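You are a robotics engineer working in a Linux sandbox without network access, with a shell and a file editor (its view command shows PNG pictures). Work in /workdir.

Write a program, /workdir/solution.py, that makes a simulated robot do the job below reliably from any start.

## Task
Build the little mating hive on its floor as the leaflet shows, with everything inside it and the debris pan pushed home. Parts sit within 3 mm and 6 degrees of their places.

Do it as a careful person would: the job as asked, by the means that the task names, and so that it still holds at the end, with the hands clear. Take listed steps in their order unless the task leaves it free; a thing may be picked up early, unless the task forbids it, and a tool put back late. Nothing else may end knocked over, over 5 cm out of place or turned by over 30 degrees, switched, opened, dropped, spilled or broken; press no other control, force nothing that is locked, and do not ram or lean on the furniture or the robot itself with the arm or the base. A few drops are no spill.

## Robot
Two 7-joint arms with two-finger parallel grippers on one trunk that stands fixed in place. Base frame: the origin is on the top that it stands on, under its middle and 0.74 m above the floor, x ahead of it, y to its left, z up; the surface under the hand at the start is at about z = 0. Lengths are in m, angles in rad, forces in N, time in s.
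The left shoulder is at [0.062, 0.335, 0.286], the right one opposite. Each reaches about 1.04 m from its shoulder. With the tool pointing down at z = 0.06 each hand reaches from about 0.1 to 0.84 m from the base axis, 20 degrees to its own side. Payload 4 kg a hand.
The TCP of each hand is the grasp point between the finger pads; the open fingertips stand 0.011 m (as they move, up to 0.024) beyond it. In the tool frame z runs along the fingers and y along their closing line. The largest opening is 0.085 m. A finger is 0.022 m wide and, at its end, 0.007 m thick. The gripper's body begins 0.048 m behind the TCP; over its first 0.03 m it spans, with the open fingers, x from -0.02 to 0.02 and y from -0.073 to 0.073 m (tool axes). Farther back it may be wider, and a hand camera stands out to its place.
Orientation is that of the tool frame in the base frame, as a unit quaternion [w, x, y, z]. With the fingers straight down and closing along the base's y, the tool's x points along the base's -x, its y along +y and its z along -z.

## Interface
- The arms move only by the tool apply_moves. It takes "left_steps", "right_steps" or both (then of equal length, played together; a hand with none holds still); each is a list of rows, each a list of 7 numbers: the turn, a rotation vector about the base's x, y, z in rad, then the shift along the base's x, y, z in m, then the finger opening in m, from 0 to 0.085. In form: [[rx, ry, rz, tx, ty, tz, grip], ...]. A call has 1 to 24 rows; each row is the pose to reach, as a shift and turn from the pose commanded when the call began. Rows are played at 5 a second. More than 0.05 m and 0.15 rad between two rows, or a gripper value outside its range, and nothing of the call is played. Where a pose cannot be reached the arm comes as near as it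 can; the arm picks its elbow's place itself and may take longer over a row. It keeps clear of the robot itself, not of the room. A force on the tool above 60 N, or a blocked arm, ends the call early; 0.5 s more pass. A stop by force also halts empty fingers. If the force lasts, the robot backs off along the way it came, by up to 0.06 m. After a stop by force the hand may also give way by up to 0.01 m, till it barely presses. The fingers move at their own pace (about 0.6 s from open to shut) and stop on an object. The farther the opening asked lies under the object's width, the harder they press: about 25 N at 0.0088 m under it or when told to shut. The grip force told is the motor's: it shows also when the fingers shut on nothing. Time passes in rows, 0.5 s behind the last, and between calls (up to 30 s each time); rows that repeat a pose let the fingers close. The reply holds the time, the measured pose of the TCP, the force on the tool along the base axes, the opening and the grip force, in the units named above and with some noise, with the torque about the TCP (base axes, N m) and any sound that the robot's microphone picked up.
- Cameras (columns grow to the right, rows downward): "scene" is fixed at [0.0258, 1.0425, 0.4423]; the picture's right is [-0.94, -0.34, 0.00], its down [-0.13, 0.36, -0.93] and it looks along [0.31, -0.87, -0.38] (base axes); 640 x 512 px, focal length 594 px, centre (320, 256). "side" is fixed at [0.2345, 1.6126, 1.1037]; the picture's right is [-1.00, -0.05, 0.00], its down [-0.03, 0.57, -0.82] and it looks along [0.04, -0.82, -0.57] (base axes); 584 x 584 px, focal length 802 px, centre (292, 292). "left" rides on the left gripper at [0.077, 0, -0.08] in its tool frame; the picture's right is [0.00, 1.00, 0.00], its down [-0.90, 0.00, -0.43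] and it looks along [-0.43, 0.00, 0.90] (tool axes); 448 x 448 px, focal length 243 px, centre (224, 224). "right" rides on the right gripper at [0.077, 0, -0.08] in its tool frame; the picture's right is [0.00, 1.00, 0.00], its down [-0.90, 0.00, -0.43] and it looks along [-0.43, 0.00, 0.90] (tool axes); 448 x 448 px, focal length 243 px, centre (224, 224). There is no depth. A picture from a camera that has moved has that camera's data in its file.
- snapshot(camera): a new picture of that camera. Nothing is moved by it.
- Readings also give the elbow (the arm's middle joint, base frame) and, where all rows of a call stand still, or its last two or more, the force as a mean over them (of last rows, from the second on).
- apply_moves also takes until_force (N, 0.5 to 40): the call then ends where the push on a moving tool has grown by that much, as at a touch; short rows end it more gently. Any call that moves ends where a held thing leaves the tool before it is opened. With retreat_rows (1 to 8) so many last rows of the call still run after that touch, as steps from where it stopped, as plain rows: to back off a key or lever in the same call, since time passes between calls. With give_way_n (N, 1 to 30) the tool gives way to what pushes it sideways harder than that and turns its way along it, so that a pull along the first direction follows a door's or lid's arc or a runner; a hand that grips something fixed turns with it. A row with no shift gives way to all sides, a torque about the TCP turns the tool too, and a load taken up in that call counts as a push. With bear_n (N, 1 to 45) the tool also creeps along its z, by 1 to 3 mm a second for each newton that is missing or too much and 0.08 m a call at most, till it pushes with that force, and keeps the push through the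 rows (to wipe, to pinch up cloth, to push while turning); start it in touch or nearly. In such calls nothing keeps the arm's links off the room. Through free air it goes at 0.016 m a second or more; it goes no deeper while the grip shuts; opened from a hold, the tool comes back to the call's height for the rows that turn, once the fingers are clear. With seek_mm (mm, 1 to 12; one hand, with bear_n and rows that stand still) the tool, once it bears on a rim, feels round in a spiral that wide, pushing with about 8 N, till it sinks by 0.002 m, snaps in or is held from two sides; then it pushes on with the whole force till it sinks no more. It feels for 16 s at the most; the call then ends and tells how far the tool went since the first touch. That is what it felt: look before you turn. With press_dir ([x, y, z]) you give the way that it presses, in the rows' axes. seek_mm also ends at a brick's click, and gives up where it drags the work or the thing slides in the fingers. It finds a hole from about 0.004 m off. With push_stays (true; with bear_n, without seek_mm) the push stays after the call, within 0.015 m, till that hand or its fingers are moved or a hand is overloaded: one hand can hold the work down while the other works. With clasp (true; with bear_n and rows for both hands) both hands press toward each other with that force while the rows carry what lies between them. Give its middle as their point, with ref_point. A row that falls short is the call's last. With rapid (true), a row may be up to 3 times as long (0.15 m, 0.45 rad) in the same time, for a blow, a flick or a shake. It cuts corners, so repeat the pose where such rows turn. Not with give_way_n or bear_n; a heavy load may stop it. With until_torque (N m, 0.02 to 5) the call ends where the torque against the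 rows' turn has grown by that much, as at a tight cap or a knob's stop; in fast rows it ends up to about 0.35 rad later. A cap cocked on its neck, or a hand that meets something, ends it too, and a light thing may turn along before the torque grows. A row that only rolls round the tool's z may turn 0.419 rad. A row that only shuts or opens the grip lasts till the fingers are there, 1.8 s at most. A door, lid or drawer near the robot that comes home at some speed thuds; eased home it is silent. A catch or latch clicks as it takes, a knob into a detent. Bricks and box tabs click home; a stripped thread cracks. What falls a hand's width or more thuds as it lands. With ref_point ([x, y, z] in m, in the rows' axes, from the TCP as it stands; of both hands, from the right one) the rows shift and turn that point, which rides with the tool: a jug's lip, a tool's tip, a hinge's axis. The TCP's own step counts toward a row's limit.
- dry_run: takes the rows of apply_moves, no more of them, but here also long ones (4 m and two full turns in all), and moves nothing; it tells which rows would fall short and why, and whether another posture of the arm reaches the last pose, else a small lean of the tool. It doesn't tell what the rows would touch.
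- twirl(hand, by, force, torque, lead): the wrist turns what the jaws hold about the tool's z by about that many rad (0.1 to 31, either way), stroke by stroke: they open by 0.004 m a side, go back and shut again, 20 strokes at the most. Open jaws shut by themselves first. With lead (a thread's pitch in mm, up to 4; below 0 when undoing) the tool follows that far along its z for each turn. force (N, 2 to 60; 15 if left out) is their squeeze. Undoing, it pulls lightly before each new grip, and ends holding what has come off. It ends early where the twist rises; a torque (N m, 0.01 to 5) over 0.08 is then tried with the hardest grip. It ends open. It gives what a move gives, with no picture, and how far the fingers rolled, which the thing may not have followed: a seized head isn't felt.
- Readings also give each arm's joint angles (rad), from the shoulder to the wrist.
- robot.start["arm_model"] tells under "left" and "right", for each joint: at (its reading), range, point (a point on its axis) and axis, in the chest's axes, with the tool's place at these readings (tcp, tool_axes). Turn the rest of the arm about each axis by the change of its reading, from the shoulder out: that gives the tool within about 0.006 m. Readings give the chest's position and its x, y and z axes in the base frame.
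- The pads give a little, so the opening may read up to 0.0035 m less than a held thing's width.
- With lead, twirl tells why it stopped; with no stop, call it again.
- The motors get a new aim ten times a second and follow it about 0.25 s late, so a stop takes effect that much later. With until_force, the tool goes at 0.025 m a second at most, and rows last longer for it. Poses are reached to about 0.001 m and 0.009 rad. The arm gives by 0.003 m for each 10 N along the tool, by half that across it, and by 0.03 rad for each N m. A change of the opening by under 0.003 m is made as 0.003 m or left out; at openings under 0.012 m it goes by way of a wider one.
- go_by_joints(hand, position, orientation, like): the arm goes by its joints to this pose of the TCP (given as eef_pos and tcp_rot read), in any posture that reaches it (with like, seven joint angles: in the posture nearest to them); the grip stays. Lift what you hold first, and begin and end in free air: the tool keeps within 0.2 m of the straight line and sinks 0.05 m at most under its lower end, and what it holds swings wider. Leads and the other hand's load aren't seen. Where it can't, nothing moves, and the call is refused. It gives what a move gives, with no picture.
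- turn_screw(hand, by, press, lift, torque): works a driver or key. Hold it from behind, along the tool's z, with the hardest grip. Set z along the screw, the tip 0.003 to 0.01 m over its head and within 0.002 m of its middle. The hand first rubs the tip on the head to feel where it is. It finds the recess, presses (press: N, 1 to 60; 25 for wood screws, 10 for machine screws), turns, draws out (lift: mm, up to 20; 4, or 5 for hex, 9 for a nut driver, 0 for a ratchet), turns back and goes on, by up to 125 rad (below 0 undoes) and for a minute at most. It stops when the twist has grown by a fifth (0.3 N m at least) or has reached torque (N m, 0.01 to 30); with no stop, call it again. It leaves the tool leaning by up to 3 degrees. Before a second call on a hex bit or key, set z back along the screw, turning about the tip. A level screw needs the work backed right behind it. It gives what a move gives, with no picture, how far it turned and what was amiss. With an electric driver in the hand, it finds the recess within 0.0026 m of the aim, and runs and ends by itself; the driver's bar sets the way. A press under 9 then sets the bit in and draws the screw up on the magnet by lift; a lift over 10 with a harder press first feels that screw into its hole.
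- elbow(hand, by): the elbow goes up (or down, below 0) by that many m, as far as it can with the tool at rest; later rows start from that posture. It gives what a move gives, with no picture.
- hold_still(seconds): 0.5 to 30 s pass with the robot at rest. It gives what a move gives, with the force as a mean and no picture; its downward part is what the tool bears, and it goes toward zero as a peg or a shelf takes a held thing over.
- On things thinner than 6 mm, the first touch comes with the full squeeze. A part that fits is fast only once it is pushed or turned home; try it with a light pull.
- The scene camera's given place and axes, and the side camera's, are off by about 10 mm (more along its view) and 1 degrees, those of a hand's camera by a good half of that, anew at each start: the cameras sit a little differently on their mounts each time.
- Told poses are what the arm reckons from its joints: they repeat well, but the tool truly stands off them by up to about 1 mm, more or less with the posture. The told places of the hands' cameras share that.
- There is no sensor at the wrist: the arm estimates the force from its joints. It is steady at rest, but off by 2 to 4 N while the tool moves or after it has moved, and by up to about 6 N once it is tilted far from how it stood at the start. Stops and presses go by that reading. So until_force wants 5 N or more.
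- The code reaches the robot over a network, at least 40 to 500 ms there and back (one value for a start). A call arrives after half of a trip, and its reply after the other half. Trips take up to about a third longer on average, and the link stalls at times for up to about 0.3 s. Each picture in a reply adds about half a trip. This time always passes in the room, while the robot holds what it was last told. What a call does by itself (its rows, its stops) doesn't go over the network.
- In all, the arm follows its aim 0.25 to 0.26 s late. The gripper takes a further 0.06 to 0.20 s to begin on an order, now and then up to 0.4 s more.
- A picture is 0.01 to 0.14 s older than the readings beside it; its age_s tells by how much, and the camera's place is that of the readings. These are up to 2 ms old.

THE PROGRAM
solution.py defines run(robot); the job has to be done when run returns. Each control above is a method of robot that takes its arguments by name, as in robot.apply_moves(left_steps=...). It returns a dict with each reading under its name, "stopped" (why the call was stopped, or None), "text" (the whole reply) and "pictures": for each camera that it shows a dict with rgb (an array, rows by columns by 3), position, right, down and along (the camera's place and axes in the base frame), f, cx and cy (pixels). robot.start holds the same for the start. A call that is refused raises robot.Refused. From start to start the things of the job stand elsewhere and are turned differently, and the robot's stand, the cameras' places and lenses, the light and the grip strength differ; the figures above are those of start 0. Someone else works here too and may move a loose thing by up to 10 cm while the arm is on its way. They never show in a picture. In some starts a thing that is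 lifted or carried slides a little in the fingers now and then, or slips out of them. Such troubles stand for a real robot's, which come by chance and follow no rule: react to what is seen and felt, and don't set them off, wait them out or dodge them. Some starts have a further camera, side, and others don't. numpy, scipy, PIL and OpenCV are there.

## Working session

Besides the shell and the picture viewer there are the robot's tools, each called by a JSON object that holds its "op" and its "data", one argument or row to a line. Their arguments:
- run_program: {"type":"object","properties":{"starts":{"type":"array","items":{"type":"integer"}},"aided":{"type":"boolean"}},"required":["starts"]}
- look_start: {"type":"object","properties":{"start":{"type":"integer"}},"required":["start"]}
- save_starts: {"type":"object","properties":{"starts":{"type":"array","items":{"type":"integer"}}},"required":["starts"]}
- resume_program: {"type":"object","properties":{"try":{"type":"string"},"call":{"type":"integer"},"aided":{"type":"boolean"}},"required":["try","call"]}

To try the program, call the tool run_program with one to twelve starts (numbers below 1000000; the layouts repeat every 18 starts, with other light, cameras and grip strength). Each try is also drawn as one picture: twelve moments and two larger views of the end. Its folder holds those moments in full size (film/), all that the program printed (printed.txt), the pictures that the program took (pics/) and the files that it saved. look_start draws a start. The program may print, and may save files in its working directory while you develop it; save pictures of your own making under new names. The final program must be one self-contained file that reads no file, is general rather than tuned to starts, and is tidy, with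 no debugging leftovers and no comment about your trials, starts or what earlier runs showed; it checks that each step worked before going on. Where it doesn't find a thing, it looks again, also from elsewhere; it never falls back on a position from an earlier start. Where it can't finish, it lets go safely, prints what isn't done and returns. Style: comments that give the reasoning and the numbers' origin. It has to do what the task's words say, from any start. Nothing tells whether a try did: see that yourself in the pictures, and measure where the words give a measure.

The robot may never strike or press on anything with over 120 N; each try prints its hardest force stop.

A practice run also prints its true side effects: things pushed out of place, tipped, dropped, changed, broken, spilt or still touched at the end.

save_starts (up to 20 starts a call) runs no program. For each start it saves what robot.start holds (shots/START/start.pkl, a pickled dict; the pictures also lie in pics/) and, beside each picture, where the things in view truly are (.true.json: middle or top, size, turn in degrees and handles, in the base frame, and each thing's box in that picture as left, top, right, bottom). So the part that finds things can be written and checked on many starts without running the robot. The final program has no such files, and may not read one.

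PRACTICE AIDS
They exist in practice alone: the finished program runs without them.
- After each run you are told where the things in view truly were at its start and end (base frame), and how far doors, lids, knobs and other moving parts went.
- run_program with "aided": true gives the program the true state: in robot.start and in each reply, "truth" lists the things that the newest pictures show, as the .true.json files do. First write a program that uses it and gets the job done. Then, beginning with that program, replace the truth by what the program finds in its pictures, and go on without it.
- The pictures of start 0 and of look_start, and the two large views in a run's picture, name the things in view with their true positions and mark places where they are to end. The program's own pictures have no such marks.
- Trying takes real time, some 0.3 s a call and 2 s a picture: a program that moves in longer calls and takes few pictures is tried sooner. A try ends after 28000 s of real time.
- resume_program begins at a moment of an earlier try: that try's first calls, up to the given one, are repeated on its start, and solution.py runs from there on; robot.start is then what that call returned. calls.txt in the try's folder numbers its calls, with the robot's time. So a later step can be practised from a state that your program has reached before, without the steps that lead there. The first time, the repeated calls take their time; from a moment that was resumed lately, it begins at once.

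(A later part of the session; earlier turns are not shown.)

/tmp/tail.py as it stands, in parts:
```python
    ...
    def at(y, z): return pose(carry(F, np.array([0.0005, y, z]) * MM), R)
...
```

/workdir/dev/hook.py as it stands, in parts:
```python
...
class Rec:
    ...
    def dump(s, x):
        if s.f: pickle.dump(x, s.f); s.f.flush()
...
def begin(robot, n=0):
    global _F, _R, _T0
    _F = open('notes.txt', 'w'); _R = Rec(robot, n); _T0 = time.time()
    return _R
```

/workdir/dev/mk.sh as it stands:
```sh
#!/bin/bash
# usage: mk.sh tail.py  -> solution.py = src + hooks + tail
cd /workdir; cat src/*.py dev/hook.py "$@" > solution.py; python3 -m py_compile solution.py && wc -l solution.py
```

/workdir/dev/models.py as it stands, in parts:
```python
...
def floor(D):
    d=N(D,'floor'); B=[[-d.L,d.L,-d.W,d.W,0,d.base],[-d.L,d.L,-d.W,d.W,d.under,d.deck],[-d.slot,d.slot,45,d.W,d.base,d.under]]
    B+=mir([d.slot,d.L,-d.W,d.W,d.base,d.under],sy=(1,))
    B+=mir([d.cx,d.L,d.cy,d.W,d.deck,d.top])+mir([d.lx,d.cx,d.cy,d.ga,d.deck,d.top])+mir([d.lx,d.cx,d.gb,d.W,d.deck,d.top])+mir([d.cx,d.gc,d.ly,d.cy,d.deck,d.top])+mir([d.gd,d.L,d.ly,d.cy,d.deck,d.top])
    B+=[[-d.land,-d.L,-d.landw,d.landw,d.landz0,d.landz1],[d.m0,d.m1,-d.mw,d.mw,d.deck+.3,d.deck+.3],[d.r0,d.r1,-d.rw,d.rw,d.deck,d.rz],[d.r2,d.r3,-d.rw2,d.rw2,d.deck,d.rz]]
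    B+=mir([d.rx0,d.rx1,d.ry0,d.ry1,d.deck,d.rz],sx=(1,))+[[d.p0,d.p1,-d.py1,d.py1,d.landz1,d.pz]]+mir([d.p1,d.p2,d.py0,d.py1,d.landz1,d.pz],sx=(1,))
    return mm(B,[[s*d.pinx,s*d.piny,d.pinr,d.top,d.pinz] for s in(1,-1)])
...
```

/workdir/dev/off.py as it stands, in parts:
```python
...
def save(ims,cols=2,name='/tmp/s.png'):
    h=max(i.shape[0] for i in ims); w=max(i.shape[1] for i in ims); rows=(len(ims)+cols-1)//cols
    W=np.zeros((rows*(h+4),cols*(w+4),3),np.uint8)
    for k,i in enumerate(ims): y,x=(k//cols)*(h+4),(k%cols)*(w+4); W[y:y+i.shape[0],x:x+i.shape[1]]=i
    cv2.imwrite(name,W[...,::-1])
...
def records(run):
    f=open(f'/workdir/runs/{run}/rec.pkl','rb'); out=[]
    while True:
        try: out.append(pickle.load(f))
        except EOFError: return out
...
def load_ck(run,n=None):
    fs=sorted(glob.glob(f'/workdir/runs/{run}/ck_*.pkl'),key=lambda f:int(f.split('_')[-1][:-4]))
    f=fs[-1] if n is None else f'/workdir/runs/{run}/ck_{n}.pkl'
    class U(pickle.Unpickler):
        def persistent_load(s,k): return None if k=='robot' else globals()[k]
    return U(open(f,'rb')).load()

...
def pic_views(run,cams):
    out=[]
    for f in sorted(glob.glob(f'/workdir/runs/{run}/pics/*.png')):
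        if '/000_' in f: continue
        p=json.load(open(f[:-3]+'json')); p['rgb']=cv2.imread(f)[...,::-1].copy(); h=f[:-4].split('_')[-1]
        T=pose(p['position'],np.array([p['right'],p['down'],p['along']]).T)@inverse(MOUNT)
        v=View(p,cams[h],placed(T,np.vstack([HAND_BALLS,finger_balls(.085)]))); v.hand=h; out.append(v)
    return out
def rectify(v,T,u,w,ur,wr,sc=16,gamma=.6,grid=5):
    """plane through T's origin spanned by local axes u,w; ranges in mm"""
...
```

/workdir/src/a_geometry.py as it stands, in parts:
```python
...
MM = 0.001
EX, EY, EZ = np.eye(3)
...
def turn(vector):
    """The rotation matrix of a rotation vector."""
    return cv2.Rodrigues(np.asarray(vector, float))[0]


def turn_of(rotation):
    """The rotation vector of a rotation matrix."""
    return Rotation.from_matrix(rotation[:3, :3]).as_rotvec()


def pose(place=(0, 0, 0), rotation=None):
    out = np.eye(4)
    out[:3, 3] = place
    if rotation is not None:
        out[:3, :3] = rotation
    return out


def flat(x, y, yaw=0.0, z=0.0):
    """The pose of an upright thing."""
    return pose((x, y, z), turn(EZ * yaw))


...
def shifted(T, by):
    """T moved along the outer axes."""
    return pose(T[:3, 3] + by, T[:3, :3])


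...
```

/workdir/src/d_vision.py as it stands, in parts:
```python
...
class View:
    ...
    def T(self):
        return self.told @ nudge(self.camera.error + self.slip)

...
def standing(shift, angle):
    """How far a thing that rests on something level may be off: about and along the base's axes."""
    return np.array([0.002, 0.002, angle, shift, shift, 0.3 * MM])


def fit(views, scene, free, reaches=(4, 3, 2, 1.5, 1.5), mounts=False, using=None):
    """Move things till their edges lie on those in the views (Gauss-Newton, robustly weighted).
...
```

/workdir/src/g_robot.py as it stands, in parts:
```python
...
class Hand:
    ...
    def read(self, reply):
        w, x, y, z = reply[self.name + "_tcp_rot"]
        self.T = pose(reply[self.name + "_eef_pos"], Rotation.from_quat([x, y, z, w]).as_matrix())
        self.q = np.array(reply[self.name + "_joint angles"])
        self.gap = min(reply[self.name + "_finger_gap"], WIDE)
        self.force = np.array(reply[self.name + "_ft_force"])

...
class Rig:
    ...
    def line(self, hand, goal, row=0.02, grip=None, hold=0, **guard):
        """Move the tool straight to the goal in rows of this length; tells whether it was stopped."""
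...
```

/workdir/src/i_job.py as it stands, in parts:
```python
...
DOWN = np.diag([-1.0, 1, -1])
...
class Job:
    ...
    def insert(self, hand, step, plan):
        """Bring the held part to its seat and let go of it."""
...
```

View /tmp/leaf0.png

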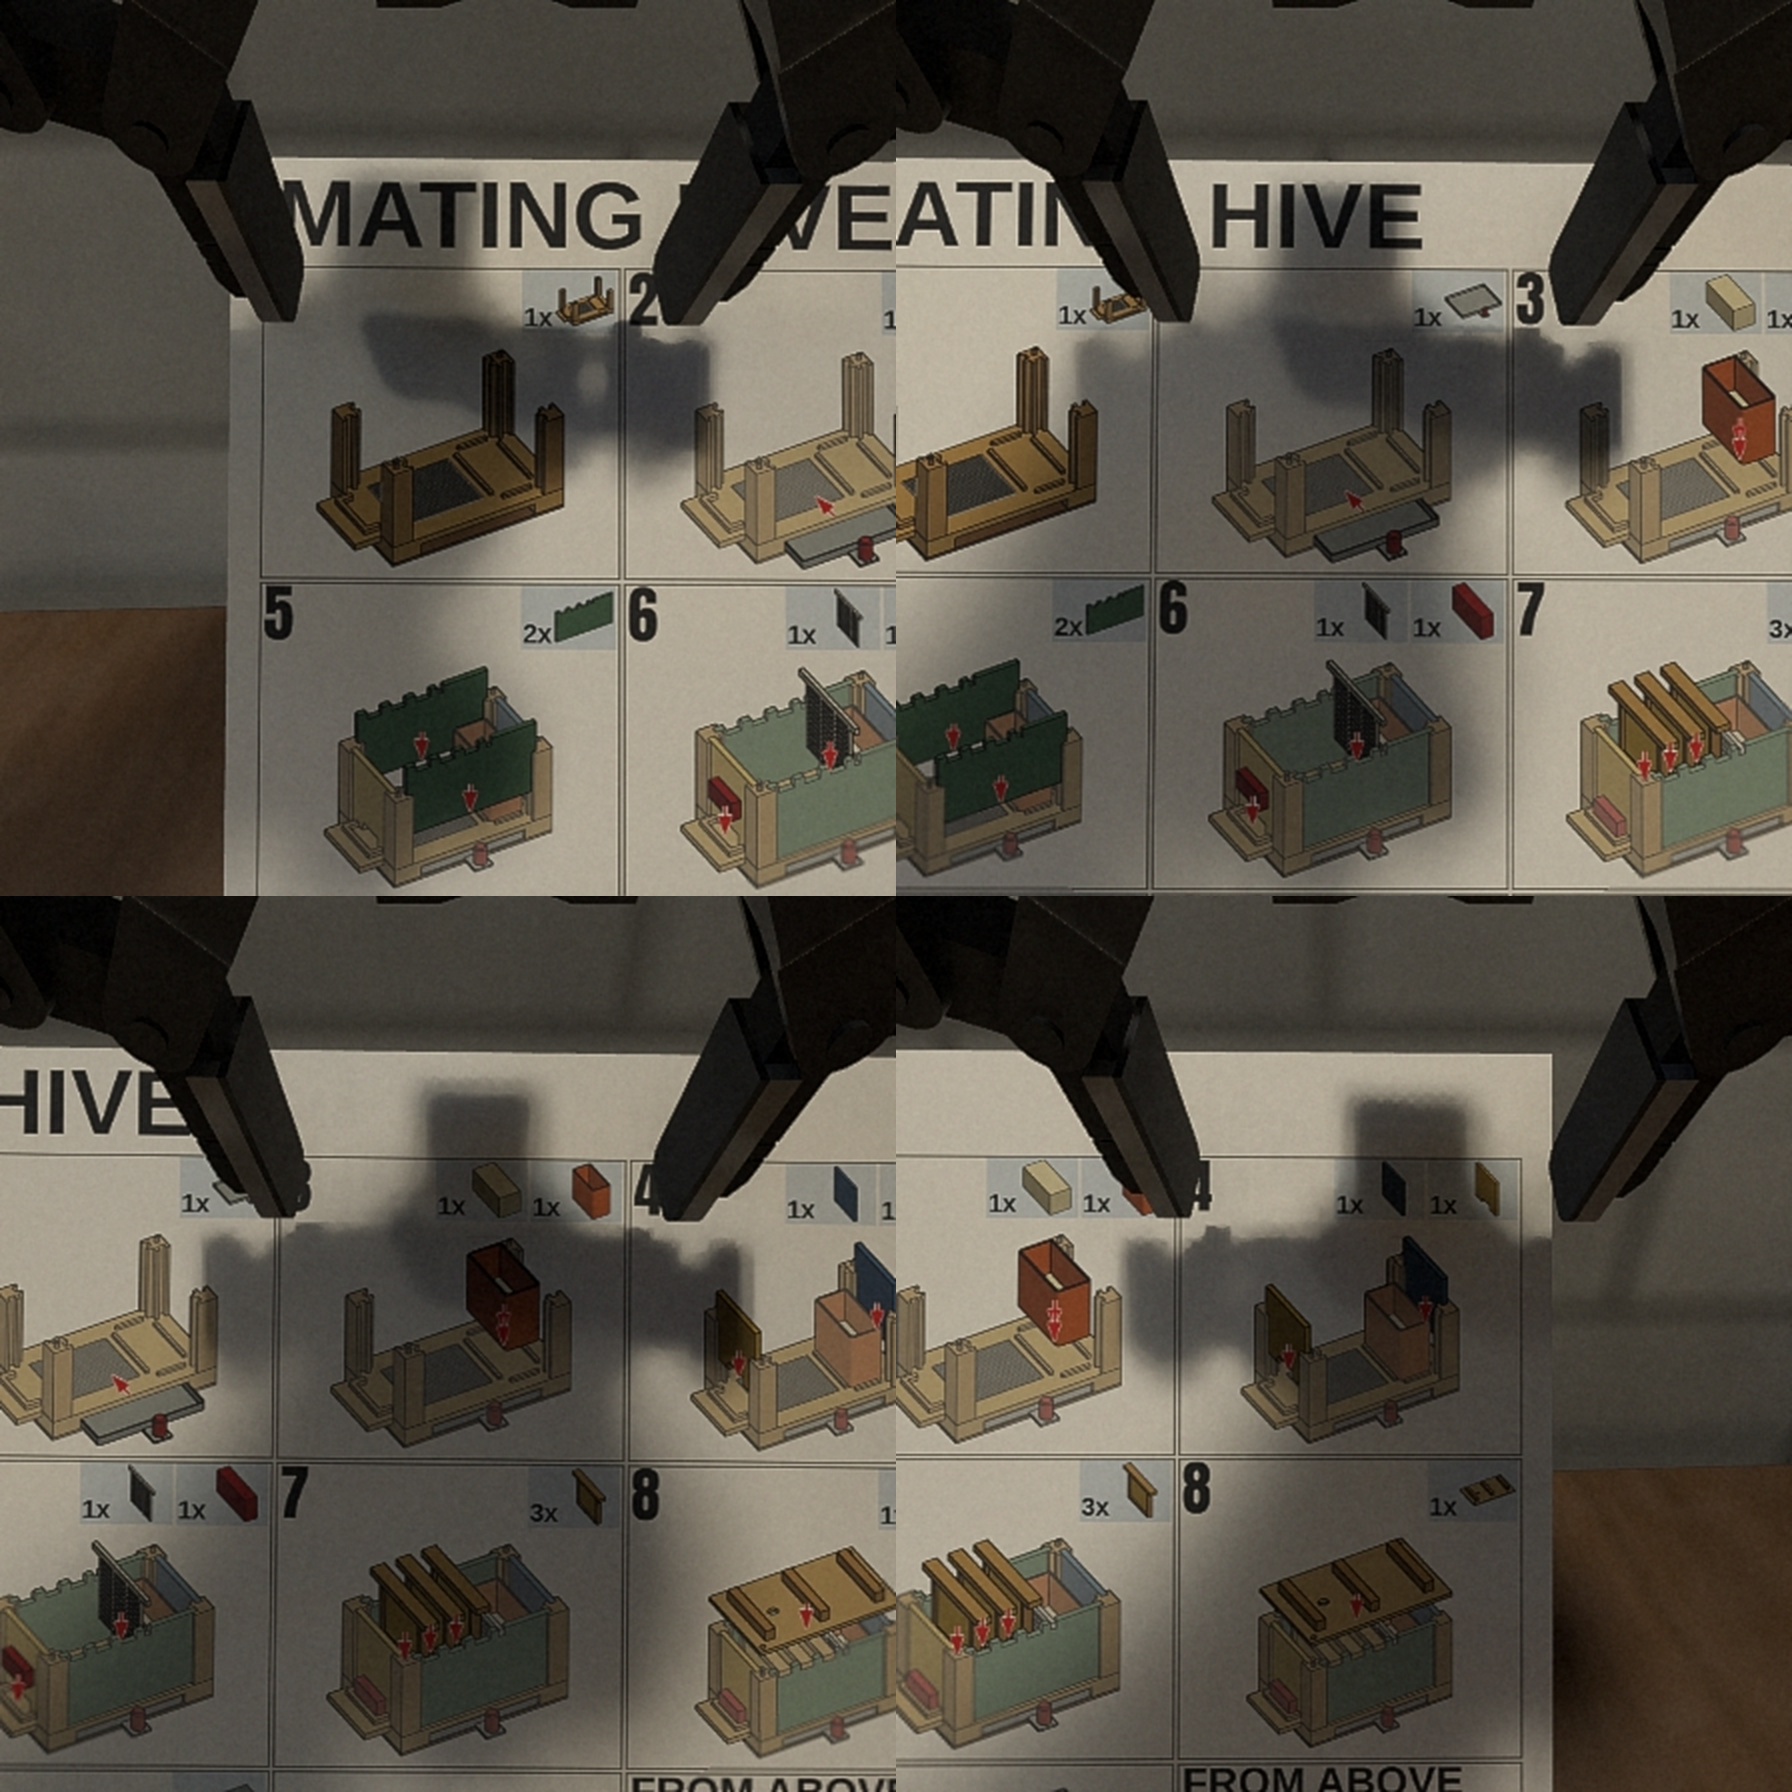

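```bash
cd /workdir && python3 -c "
import cv2,numpy as np
for n in '12':
    im=cv2.imread('/tmp/leaf%s.png'%n); print(im.shape)
im=cv2.imread('/tmp/leaf1.png'); cv2.imwrite('/tmp/s.png',cv2.resize(im,None,fx=.5,fy=.5,interpolation=cv2.INTER_AREA))"; ls runs/003_start0/pics runs/002_start0/pics | head -80 | tr '\n' ' '
```

```text
(1792, 1792, 3)
(1792, 1792, 3)
runs/002_start0/pics: 000_left.json 000_left.png 000_right.json 000_right.png 000_scene.json 000_scene.png 000_side.json 000_side.png 005_left.json 005_left.png 007_left.json 007_left.png 009_left.json 009_left.png 012_left.json 012_left.png 014_left.json 014_left.png 016_left.json 016_left.png 019_left.json 019_left.png 021_left.json 021_left.png 023_left.json 023_left.png 026_left.json 026_left.png 028_left.json 028_left.png 030_left.json 030_left.png 031_left.json 031_left.png  runs/003_start0/pics: 000_left.json 000_left.png 000_right.json 000_right.png 000_scene.json 000_scene.png 000_side.json 000_side.png 005_left.json 005_left.png 007_left.json 007_left.png 009_left.json 009_left.png 012_left.json 012_left.png 014_left.json 014_left.png 017_left.json 017_left.png 019_left.json 019_left.png 022_left.json 022_left.png 024_left.json 024_left.png 026_left.json 026_left.png 029_left.json 029_left.png 
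```

View /tmp/s.png

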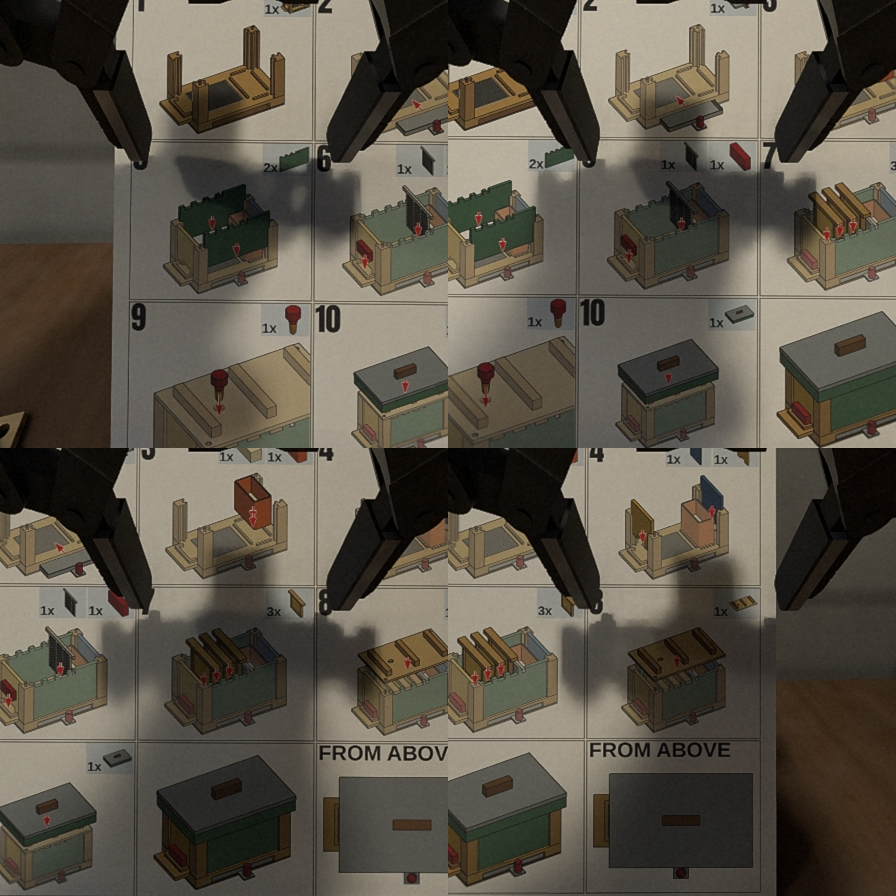

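```bash
cd /workdir && python3 -c "
import cv2,numpy as np
im=cv2.imread('/tmp/leaf2.png'); a=cv2.resize(im,None,fx=.4,fy=.4,interpolation=cv2.INTER_AREA)
im=cv2.imread('/tmp/leaf1.png')[1520:1790,1170:1530]; b=cv2.resize(im,None,fx=3,fy=3,interpolation=cv2.INTER_CUBIC); b=(255*(b/b.max())**.7).astype(np.uint8)
W=np.zeros((max(a.shape[0],b.shape[0]),a.shape[1]+b.shape[1],3),np.uint8); W[:b.shape[0],:b.shape[1]]=b; W[:a.shape[0],b.shape[1]:]=a
cv2.imwrite('/tmp/s.png',W)"
```

```text
(no output)
```

View /tmp/s.png

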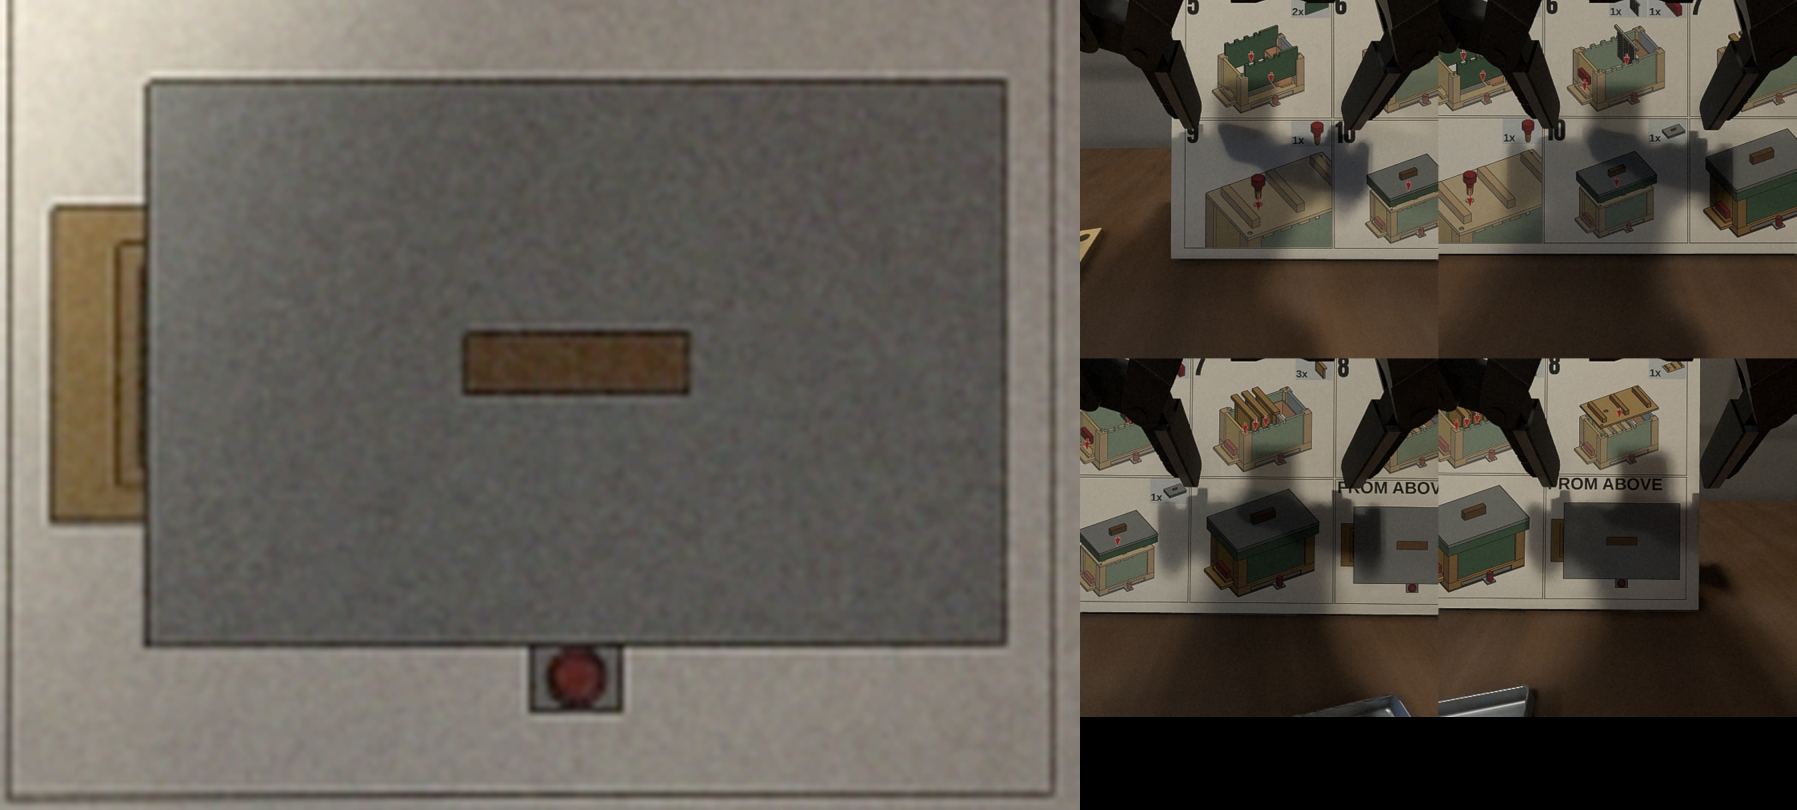

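```bash
cd /workdir && cat > /tmp/a.py <<'E'
import sys; sys.path.insert(0,'/workdir/dev')
exec(open('/workdir/dev/off.py').read())
job=load_ck('015_start17'); W=job.world
cams={h.name:h.camera for h in job.rig.hands}
V=pic_views('015_start17',cams)[2:]
W.floor.T=flat(.168,.065,np.radians(72))@flat(.0165,0); W.pan.on=W.floor; W.pan.at=flat(0,-.008,0,.004)
fit(V,W.scene,{W.floor:standing(.01,.1),W.pan:np.array([.01,.01,.02,.002,.002,.002])},(8,6,5,4,3,2,1.5,1.5))
print(W.floor.T, W.pan.at[:3,3]*1000, np.degrees(turn_of(W.pan.at)))
ims=[rectify(V[k],W.floor.T@pose((0,-.067,0)),EX,EZ,(-85,85),(-6,32),7) for k in (1,2)]
ims+=[rectify(V[k],W.floor.T@pose((0,0,.007)),EX,EY,(-25,25),(-100,-55),11) for k in (1,3)]
save([ims[0],ims[1],np.hstack(ims[2:])],1)
E
python3 /tmp/a.py
```

```text
[[ 0.304  -0.9527  0.0007  0.1726]
 [ 0.9527  0.304  -0.0008  0.0815]
 [ 0.0005  0.001   1.      0.0002]
 [ 0.      0.      0.      1.    ]] [-0.0946 -8.4859  5.6174] [ 2.0138 -0.0421  0.0571]
```

View /tmp/s.png

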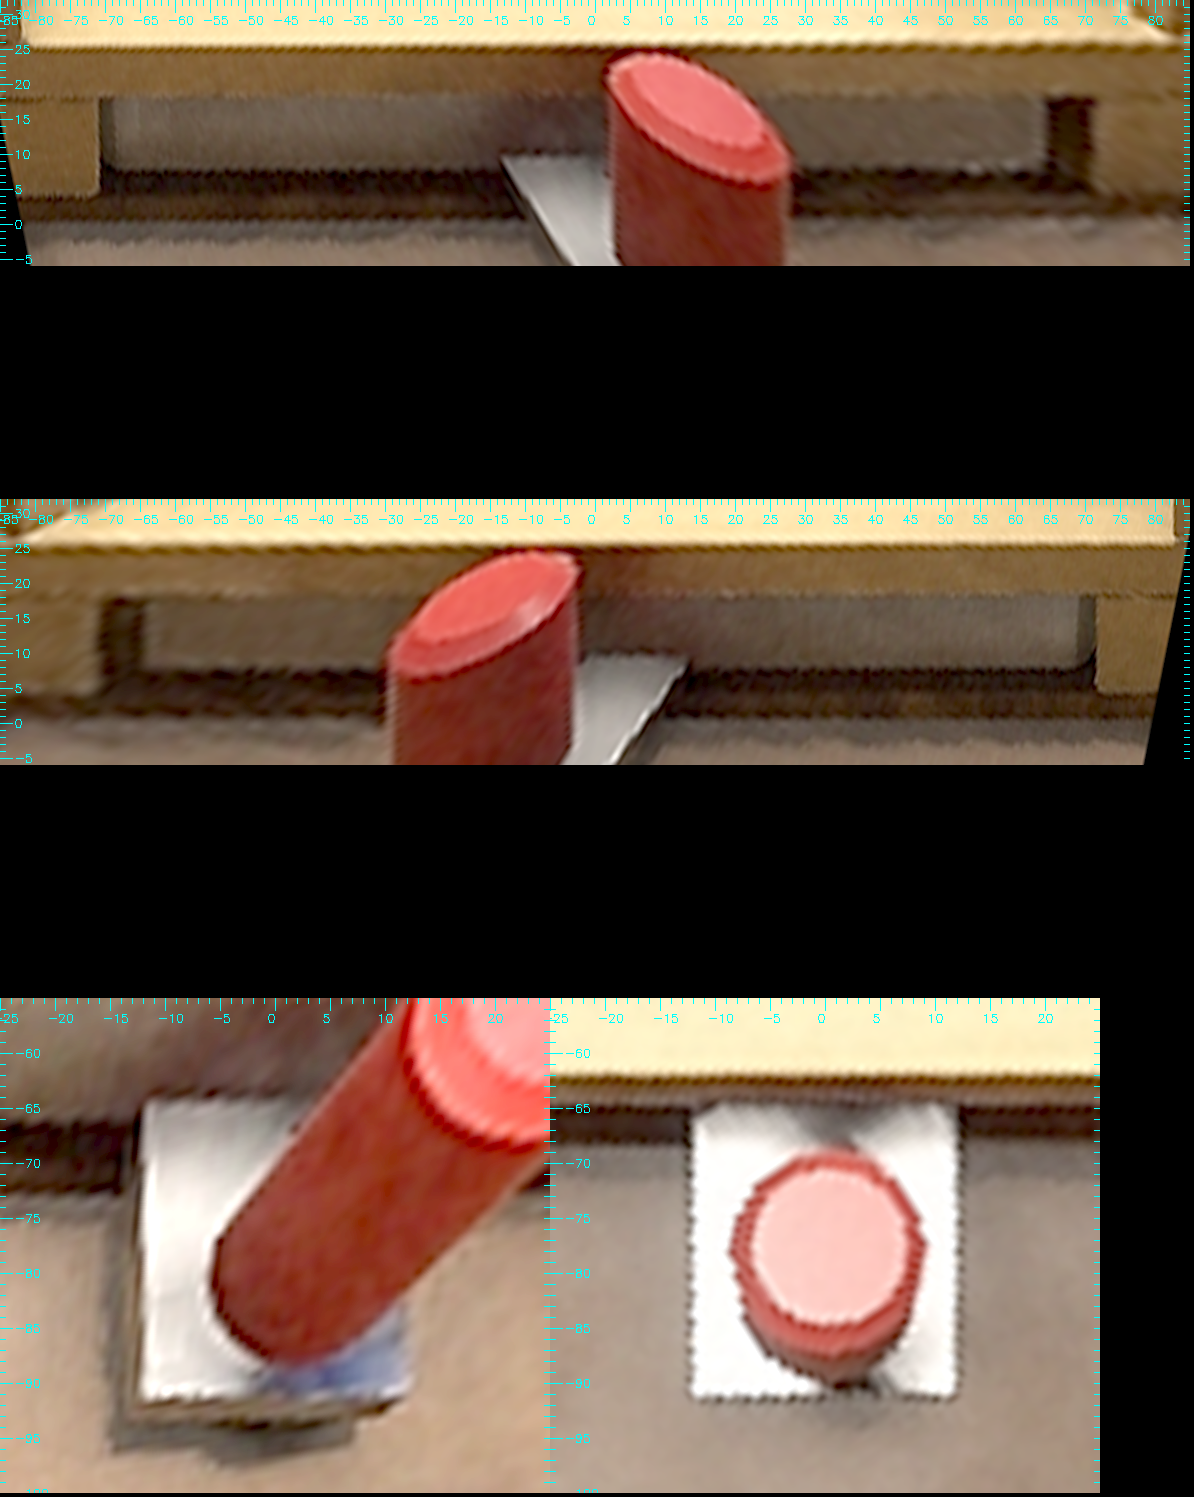

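```bash
cd /workdir && cat > /tmp/a.py <<'E'
import sys; sys.path.insert(0,'/workdir/dev')
exec(open('/workdir/dev/off.py').read())
A=pickle.load(open('runs/013_start17/aims.pkl','rb'))
for n,aim,T,st,k,hold in A:
    print(n[0],k,hold,st, (aim[:3,3]*1000).round(2),((T-aim)[:3,3]*1000).round(2), np.degrees(turn_of(T[:3,:3]@aim[:3,:3].T)).round(2), np.degrees(turn_of(T[:3,:3]@DOWN.T)).round(2))
R=records('013_start17')
print([ (i,r[0],r[2]['left_eef_pos'],r[2]['left_tcp_rot']) for i,r in enumerate(R) if 58<i<66 and 'left_eef_pos' in r[2]])
E
python3 /tmp/a.py; ls runs/*/rec.pkl runs/*/aims.pkl
```

```text
l 4 0 None [443.2 122.6 420. ] [-0.1  0.  -0.2] [0. 0. 0.] [0. 0. 0.]
r 4 0 None [ 463.7 -283.1  420. ] [-0.6  0.4  0.3] [ 0.   -0.11  0.11] [0. 0. 0.]
l 3 2 None [498.49 243.26 184.19] [-0.29  0.14  0.11] [ 0.17 -0.15  0.26] [  0.91  -0.26 -97.54]
l 1 0 None [498.5  243.26 184.19] [-0.3   0.14  0.11] [ 0.17 -0.15  0.26] [  0.91  -0.26 -97.54]
l 6 0 None [499.24 244.43  73.99] [-0.34 -0.43 -0.29] [ 0.26 -0.17  0.07] [  0.91  -0.26 -97.54]
l 3 0 None [499.13 245.05  33.79] [-0.23  0.05  0.11] [-0.13  0.06 -0.18] [  0.26  -0.52 -97.54]
l 3 2 None [499.13 245.05  33.79] [-0.03  0.05  0.21] [-0.13  0.06  0.31] [  0.26  -0.52 -97.06]
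l 6 0 None [499.13 245.05  68.79] [-0.23 -0.05 -0.19] [0.03 0.05 0.31] [  0.39  -0.39 -97.06]
l 6 0 None [499.13 245.05 183.79] [-0.13  0.55  0.61] [0.03 0.05 0.31] [  0.39  -0.39 -97.06]
l 1 0 None [464.39 -12.33  81.81] [0.01 0.13 0.29] [ 0.03  0.08 -0.2 ] [  0.66   0.   161.81]
l 3 0 None [454.82  -9.24  36.83] [-0.32  0.24 -0.13] [ 0.03  0.08 -0.2 ] [  0.66   0.   161.81]
l 3 2 None [455.03  -9.3   36.55] [ 0.37 -0.    0.05] [-0.02 -0.06 -0.31] [  0.49   0.   161.81]
l 8 0 None [447.42  -6.83  36.56] [ 0.08 -0.47  0.84] [-0.02 -0.06 -0.31] [  0.49   0.   161.81]
l 6 0 None [339.92  28.01  36.71] [-0.32 -0.11  0.09] [ 0.09 -0.08  0.16] [  0.49  -0.16 162.28]
l 5 0 None [335.17  29.55  36.71] [-0.17 -0.05 -0.31] [-0.    0.05  0.05] [  0.66   0.   162.17]
l 3 2 None [335.17  29.55  36.71] [-0.37  0.05 -0.31] [-0.    0.05  0.16] [  0.66   0.   162.28]
l 4 0 None [335.17  29.55  66.71] [ 0.13 -0.15  0.19] [-0.02 -0.06  0.16] [  0.49   0.   162.28]
l 3 0 None [335.17  29.55 116.71] [-0.17  0.15  0.29] [-0.02 -0.06  0.16] [  0.49   0.   162.28]
r 3 2 None [ 113.34 -492.21  223.84] [-0.34  0.51 -0.34] [-0.16 -0.02  0.18] [ 28.57 -11.1  134.84]
r 1 0 None [ 113.34 -492.21  223.84] [-0.34  0.51 -0.44] [-0.16 -0.02  0.18] [ 28.57 -11.1  134.84]
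r 6 0 None [ 115.13 -486.68  113.46] [ 0.07  0.68 -0.06] [ 0.04  0.08 -0.15] [ 28.59 -11.35 133.83]
r 6 0 None [ 115.13 -486.68  223.84] [-0.23  0.18  0.26] [-0.15 -0.09 -0.15] [ 28.31 -11.21 133.88]
r 3 2 None [  62.15 -496.83  223.43] [ 0.05 -0.07 -0.33] [ 0.12 -0.13  0.1 ] [ 28.84 -11.3  136.04]
r 1 0 None [  62.15 -496.83  223.43] [ 0.05 -0.07 -0.23] [ 0.12 -0.13  0.1 ] [ 28.84 -11.3  136.04]
r 6 0 None [  63.52 -495.86  113.31] [ 0.48  0.36 -0.61] [ 0.27 -0.01  0.14] [ 28.96 -11.44 135.6 ]
r 2 0 None [  63.24 -495.79   73.4 ] [ 0.26  0.39 -0.  ] [ 0.28  0.01 -0.06] [ 28.94 -11.43 135.5 ]
r 3 2 None [  63.24 -495.79   73.4 ] [0.26 0.39 0.2 ] [ 0.14 -0.06 -0.05] [ 28.8  -11.28 135.53]
r 5 0 None [  63.24 -495.79  108.4 ] [-0.14  0.09 -0.4 ] [ 0.24 -0.1  -0.07] [ 28.8  -11.43 135.52]
r 6 0 None [  63.24 -495.79  223.4 ] [0.46 0.69 0.3 ] [ 0.24 -0.1  -0.07] [ 28.8  -11.43 135.52]
r 1 0 None [270.86 109.96 233.48] [-0.56 -0.06  0.62] [0.09 0.02 0.06] [ -3.59 -23.16 -17.37]
r 7 0 stopped in row 7 (right hand): the force on the tool changed by as much as was asked; the commanded pose now lies on the row's line, as far along as the tool got [270.83 110.02 109.48] [ 0.97 -0.02 25.32] [-0.03  0.04  0.04] [ -3.71 -23.16 -17.37]
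r 5 0 None [270.86 109.96 233.48] [-0.86  0.74  1.02] [0.09 0.02 0.06] [ -3.59 -23.16 -17.37]
r 1 0 None [271.35 110.97 233.83] [0.15 0.03 0.37] [ 0.14 -0.07  0.15] [ -3.47 -22.57 -17.48]
r 7 0 stopped in row 7 (right hand): the force on the tool changed by as much as was asked; the commanded pose now lies on the row's line, as far along as the tool got [271.42 110.84 109.83] [ 1.28  0.16 21.97] [ 0.03 -0.19  0.01] [ -3.59 -22.71 -17.61]
r 6 0 None [271.35 110.97 233.83] [-1.25 -0.07  0.37] [-0.1   0.54  0.07] [ -3.82 -22.01 -17.49]
[(59, 'hold_still', [0.4629, -0.0115, 0.0823], [0.002, 0.988, -0.154, 0.0]), (61, 'apply_moves', [0.4644, -0.0122, 0.0821], [0.0, 0.987, -0.158, -0.004]), (62, 'apply_moves', [0.4545, -0.009, 0.0367], [0.0, 0.987, -0.158, -0.004]), (63, 'hold_still', [0.4546, -0.009, 0.0371], [0.0, 0.987, -0.158, -0.003]), (65, 'apply_moves', [0.4554, -0.0093, 0.0366], [0.0, 0.987, -0.158, -0.003])]
runs/013_start17/aims.pkl
runs/013_start17/rec.pkl
runs/014_start17/rec.pkl
runs/015_start17/rec.pkl
```

```bash
cd /workdir && cat > /tmp/a.py <<'E'
import sys; sys.path.insert(0,'/workdir/dev')
exec(open('/workdir/dev/off.py').read())
R=records('013_start17')
def P(p,q): w,x,y,z=q; return pose(p,Rotation.from_quat([x,y,z,w]).as_matrix())
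for i,(n,kw,r) in enumerate(R):
    if n=='go_by_joints' and isinstance(r,dict) and i>30:
        h=kw['hand']; A=P(kw['position'],kw['orientation']); 
        o=[]
        for r in (r,R[i+1][2]):
            B=P(r[h+'_eef_pos'],r[h+'_tcp_rot']); o+=[((B-A)[:3,3]*1000).round(1),np.degrees(turn_of(B[:3,:3]@A[:3,:3].T)).round(2)]
        print(i,R[i+1][0],*o)
p=[r for r in R if r[0]=='snapshot'][-1][2]; print(p['pictures']); print(p.keys()); print(R[61][2]['text'])
E
python3 /tmp/a.py
```

```text
32 hold_still [ 0.1 -0.2 -0. ] [ 0.    0.01 -0.13] [ 0.1 -0.2 -0.1] [ 0.01  0.   -0.03]
35 go_by_joints [-0.2  0.2  0.3] [-0.12 -0.13 -0.12] [-187.1  188.6  111.7] [  4.96 -12.18  53.77]
36 go_by_joints [ 0.2  0.5 -0. ] [ 0.13 -0.3  -0.17] [ 0.3  0.4 -0.1] [ 0.08 -0.19 -0.16]
37 hold_still [-0.4  0.2 -0.6] [ 0.05 -0.37 -0.2 ] [-0.3  0.1 -0.4] [ 0.15 -0.32 -0.26]
40 hold_still [-0.1 -0.   0.3] [-0.1  -0.2  -0.04] [-0.1 -0.   0.2] [-0.1  -0.2  -0.04]
43 apply_moves [-0.5  0.  -0.2] [ 0.17 -0.15  0.26] [-0.3  0.1  0.1] [ 0.17 -0.15  0.26]
55 go_by_joints [ 0.1 -0.8  0.4] [ 0.   -0.04 -0.04] [-200.7 -205.   116.1] [ -8.16  -2.29 -50.83]
56 go_by_joints [-0.1  0.3  0.4] [-0.11 -0.14  0.15] [0.1 0.4 0.2] [-0.   -0.11  0.27]
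57 go_by_joints [ 0.  -0.6 -0.2] [-0.04 -0.19  0.05] [  18.2  -47.  -130.8] [ -0.17   0.11 -42.15]
58 hold_still [-0.2  0.2 -0. ] [-0.28 -0.16  0.24] [-0.1  0.1  0.2] [-0.28 -0.16  0.24]
74 apply_moves [-0.4  0.5 -0.4] [-0.22  0.02 -0.18] [-0.3  0.5 -0.3] [-0.16 -0.02  0.18]
83 apply_moves [-0.4 -0.2 -0.2] [ 0.17 -0.24 -0.07] [ 0.  -0.1 -0.3] [ 0.12 -0.13  0.1 ]
95 go_by_joints [0.1 0.7 0.1] [-0.14 -0.22  0.07] [-232.1  161.5  167.8] [ 3.21 -6.52 49.48]
96 go_by_joints [-0.5  0.3  0.2] [-0.    0.05 -0.01] [-0.1  0.3 -0.1] [-0.08  0.14 -0.  ]
97 go_by_joints [-0.2 -0.2 -0.1] [ 0.31 -0.03 -0.01] [-114.8  505.5    0.8] [ -2.59  -1.12 101.87]
98 hold_still [-0.5 -0.2  0.2] [ 0.04 -0.21 -0.01] [-0.2 -0.3  0.1] [-0.05 -0.2  -0.14]
104 hold_still [-0.1  0.   0. ] [-0.03  0.04  0.04] [-0.1  0.   0.1] [-0.03  0.04  0.04]
{'right': {'position': array([0.1742, 0.1419, 0.277 ]), 'right': array([ 0.3035,  0.9528, -0.0009]), 'down': array([ 0.6269, -0.199 ,  0.7533]), 'along': array([ 0.7176, -0.2292, -0.6577]), 'f': 242.6, 'cx': 224.0, 'cy': 224.0, 'age_s': 0.032}}
dict_keys(['stopped', 'text', 'taken', 'truth', 'pictures'])
time_s: 161.9
left_eef_pos: [0.4644, -0.0122, 0.0821]
left_tcp_rot: [0.0, 0.987, -0.158, -0.004]
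left_ft_force: [-2.1, 2.3, -2.1]
left_torque: [-0.39, -0.38, 0.19]
left_finger_gap: 0.016
left_grasp_force: 31.0
left_joint angles: [0.684, 0.759, -0.023, 1.501, 0.014, 0.89, -0.393]
left_elbow: [0.288, 0.1511, 0.5911]
right_eef_pos: [0.1995, -0.5034, 0.4947]
right_tcp_rot: [0.055, -0.207, 0.971, -0.108]
right_ft_force: [0.2, -0.2, -1.3]
right_torque: [0.06, 0.05, -0.16]
right_finger_gap: 0.0851
right_grasp_force: 0.0
right_joint angles: [-0.895, -0.353, 0.003, 1.552, 0.0, 1.698, -1.822]
right_elbow: [-0.0349, -0.2201, 0.6811]
left joints allow a turn about the tool's z of: [4.189, -3.491]
chest position: [-0.0001, -0.0001, 0.2858]
chest axes: [[1.0, 0.0, 0.0], [0.0, 1.0, 0.0], [0.0, 0.0, 1.0]]
```

```bash
cd /workdir && cat > /tmp/tail.py <<'E'
def run(robot):
    r = begin(robot, 0)
    job = Job(r); rig = job.rig; h = rig.hands[0]
    out = []
    base = pose((0.4003, 0.2102, 0.3004), turn(EZ * 0.7) @ turn(EY * 0.35) @ turn(EX * 0.1) @ DOWN)
    rig.line(h, base, hold=3)
    for ax in range(6):
        for k in list(range(0, 12)) + [8, 4, 0]:
            d = np.zeros(3); d[ax % 3] = k
            goal = shifted(base, d * 0.25 * MM) if ax < 3 else pose(base[:3, 3], turn(np.radians(d * 0.125)) @ base[:3, :3])
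            rig.line(h, goal, hold=2)
            p = r.snapshot(camera='left')['pictures']['left'] if ax > 2 else None
            out.append((ax, k, goal, h.T, h.q, p and {a: b for a, b in p.items() if a != 'rgb'}))
    pickle.dump(out, open('lat.pkl', 'wb'))
E
dev/mk.sh /tmp/tail.py
```

```text
2004 solution.py
```

{"op": "run_program", "data": {
  "starts": [17],
  "aided": true
}}

```text
start 17: the program ran to its end; ended at 127 s after 136 calls; force stops 0; side effects: none; picture: runs/016_start17/film.png
truly, at the start (base frame, m): hive floor middle [0.253, 0.039, 0.067], turned 72.0 degrees; debris pan middle [0.491, 0.179, 0.014], turned 172.0 degrees; notched side wall middle [0.276, 0.292, 0.058], turned -89.0 degrees; notched side wall middle [0.32, 0.293, 0.058], turned -89.0 degrees; entrance wall middle [0.188, 0.291, 0.058], turned -89.0 degrees; end wall middle [0.232, 0.292, 0.058], turned -89.0 degrees; wax frame middle [0.296, -0.261, 0.051], turned -89.0 degrees; wax frame middle [0.295, -0.215, 0.051], turned -89.0 degrees; wax frame middle [0.294, -0.169, 0.051], turned -89.0 degrees; queen excluder middle [0.296, -0.307, 0.057], turned -89.0 degrees; feeder middle [0.113, -0.487, 0.04], turned -133.0 degrees; bee candy middle [0.217, -0.549, 0.017], turned -34.0 degrees; crown board middle [0.491, 0.392, 0.011], turned 91.0 degrees; queen cell middle [0.333, 0.519, 0.022], turned -154.0 degrees; entrance block middle [0.186, 0.52, 0.012], turned 24.0 degrees; hive roof middle [0.468, -0.509, 0.029], turned -106.0 degrees
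truly, at the end (base frame, m): hive floor middle [0.253, 0.039, 0.067], turned 72.0 degrees; debris pan middle [0.491, 0.179, 0.014], turned 172.0 degrees; notched side wall middle [0.276, 0.292, 0.058], turned -89.0 degrees; notched side wall middle [0.32, 0.293, 0.058], turned -89.0 degrees; entrance wall middle [0.188, 0.291, 0.058], turned -89.0 degrees; end wall middle [0.232, 0.292, 0.058], turned -89.0 degrees; wax frame middle [0.296, -0.261, 0.051], turned -89.0 degrees; wax frame middle [0.295, -0.215, 0.051], turned -89.0 degrees; wax frame middle [0.294, -0.169, 0.051], turned -89.0 degrees; queen excluder middle [0.296, -0.307, 0.057], turned -89.0 degrees; feeder middle [0.113, -0.487, 0.04], turned -133.0 degrees; bee candy middle [0.217, -0.549, 0.017], turned -34.0 degrees; crown board middle [0.491, 0.392, 0.011], turned 91.0 degrees; queen cell middle [0.333, 0.519, 0.022], turned -154.0 degrees; entrance block middle [0.186, 0.52, 0.012], turned 24.0 degrees; hive roof middle [0.468, -0.509, 0.029], turned -106.0 degrees
```

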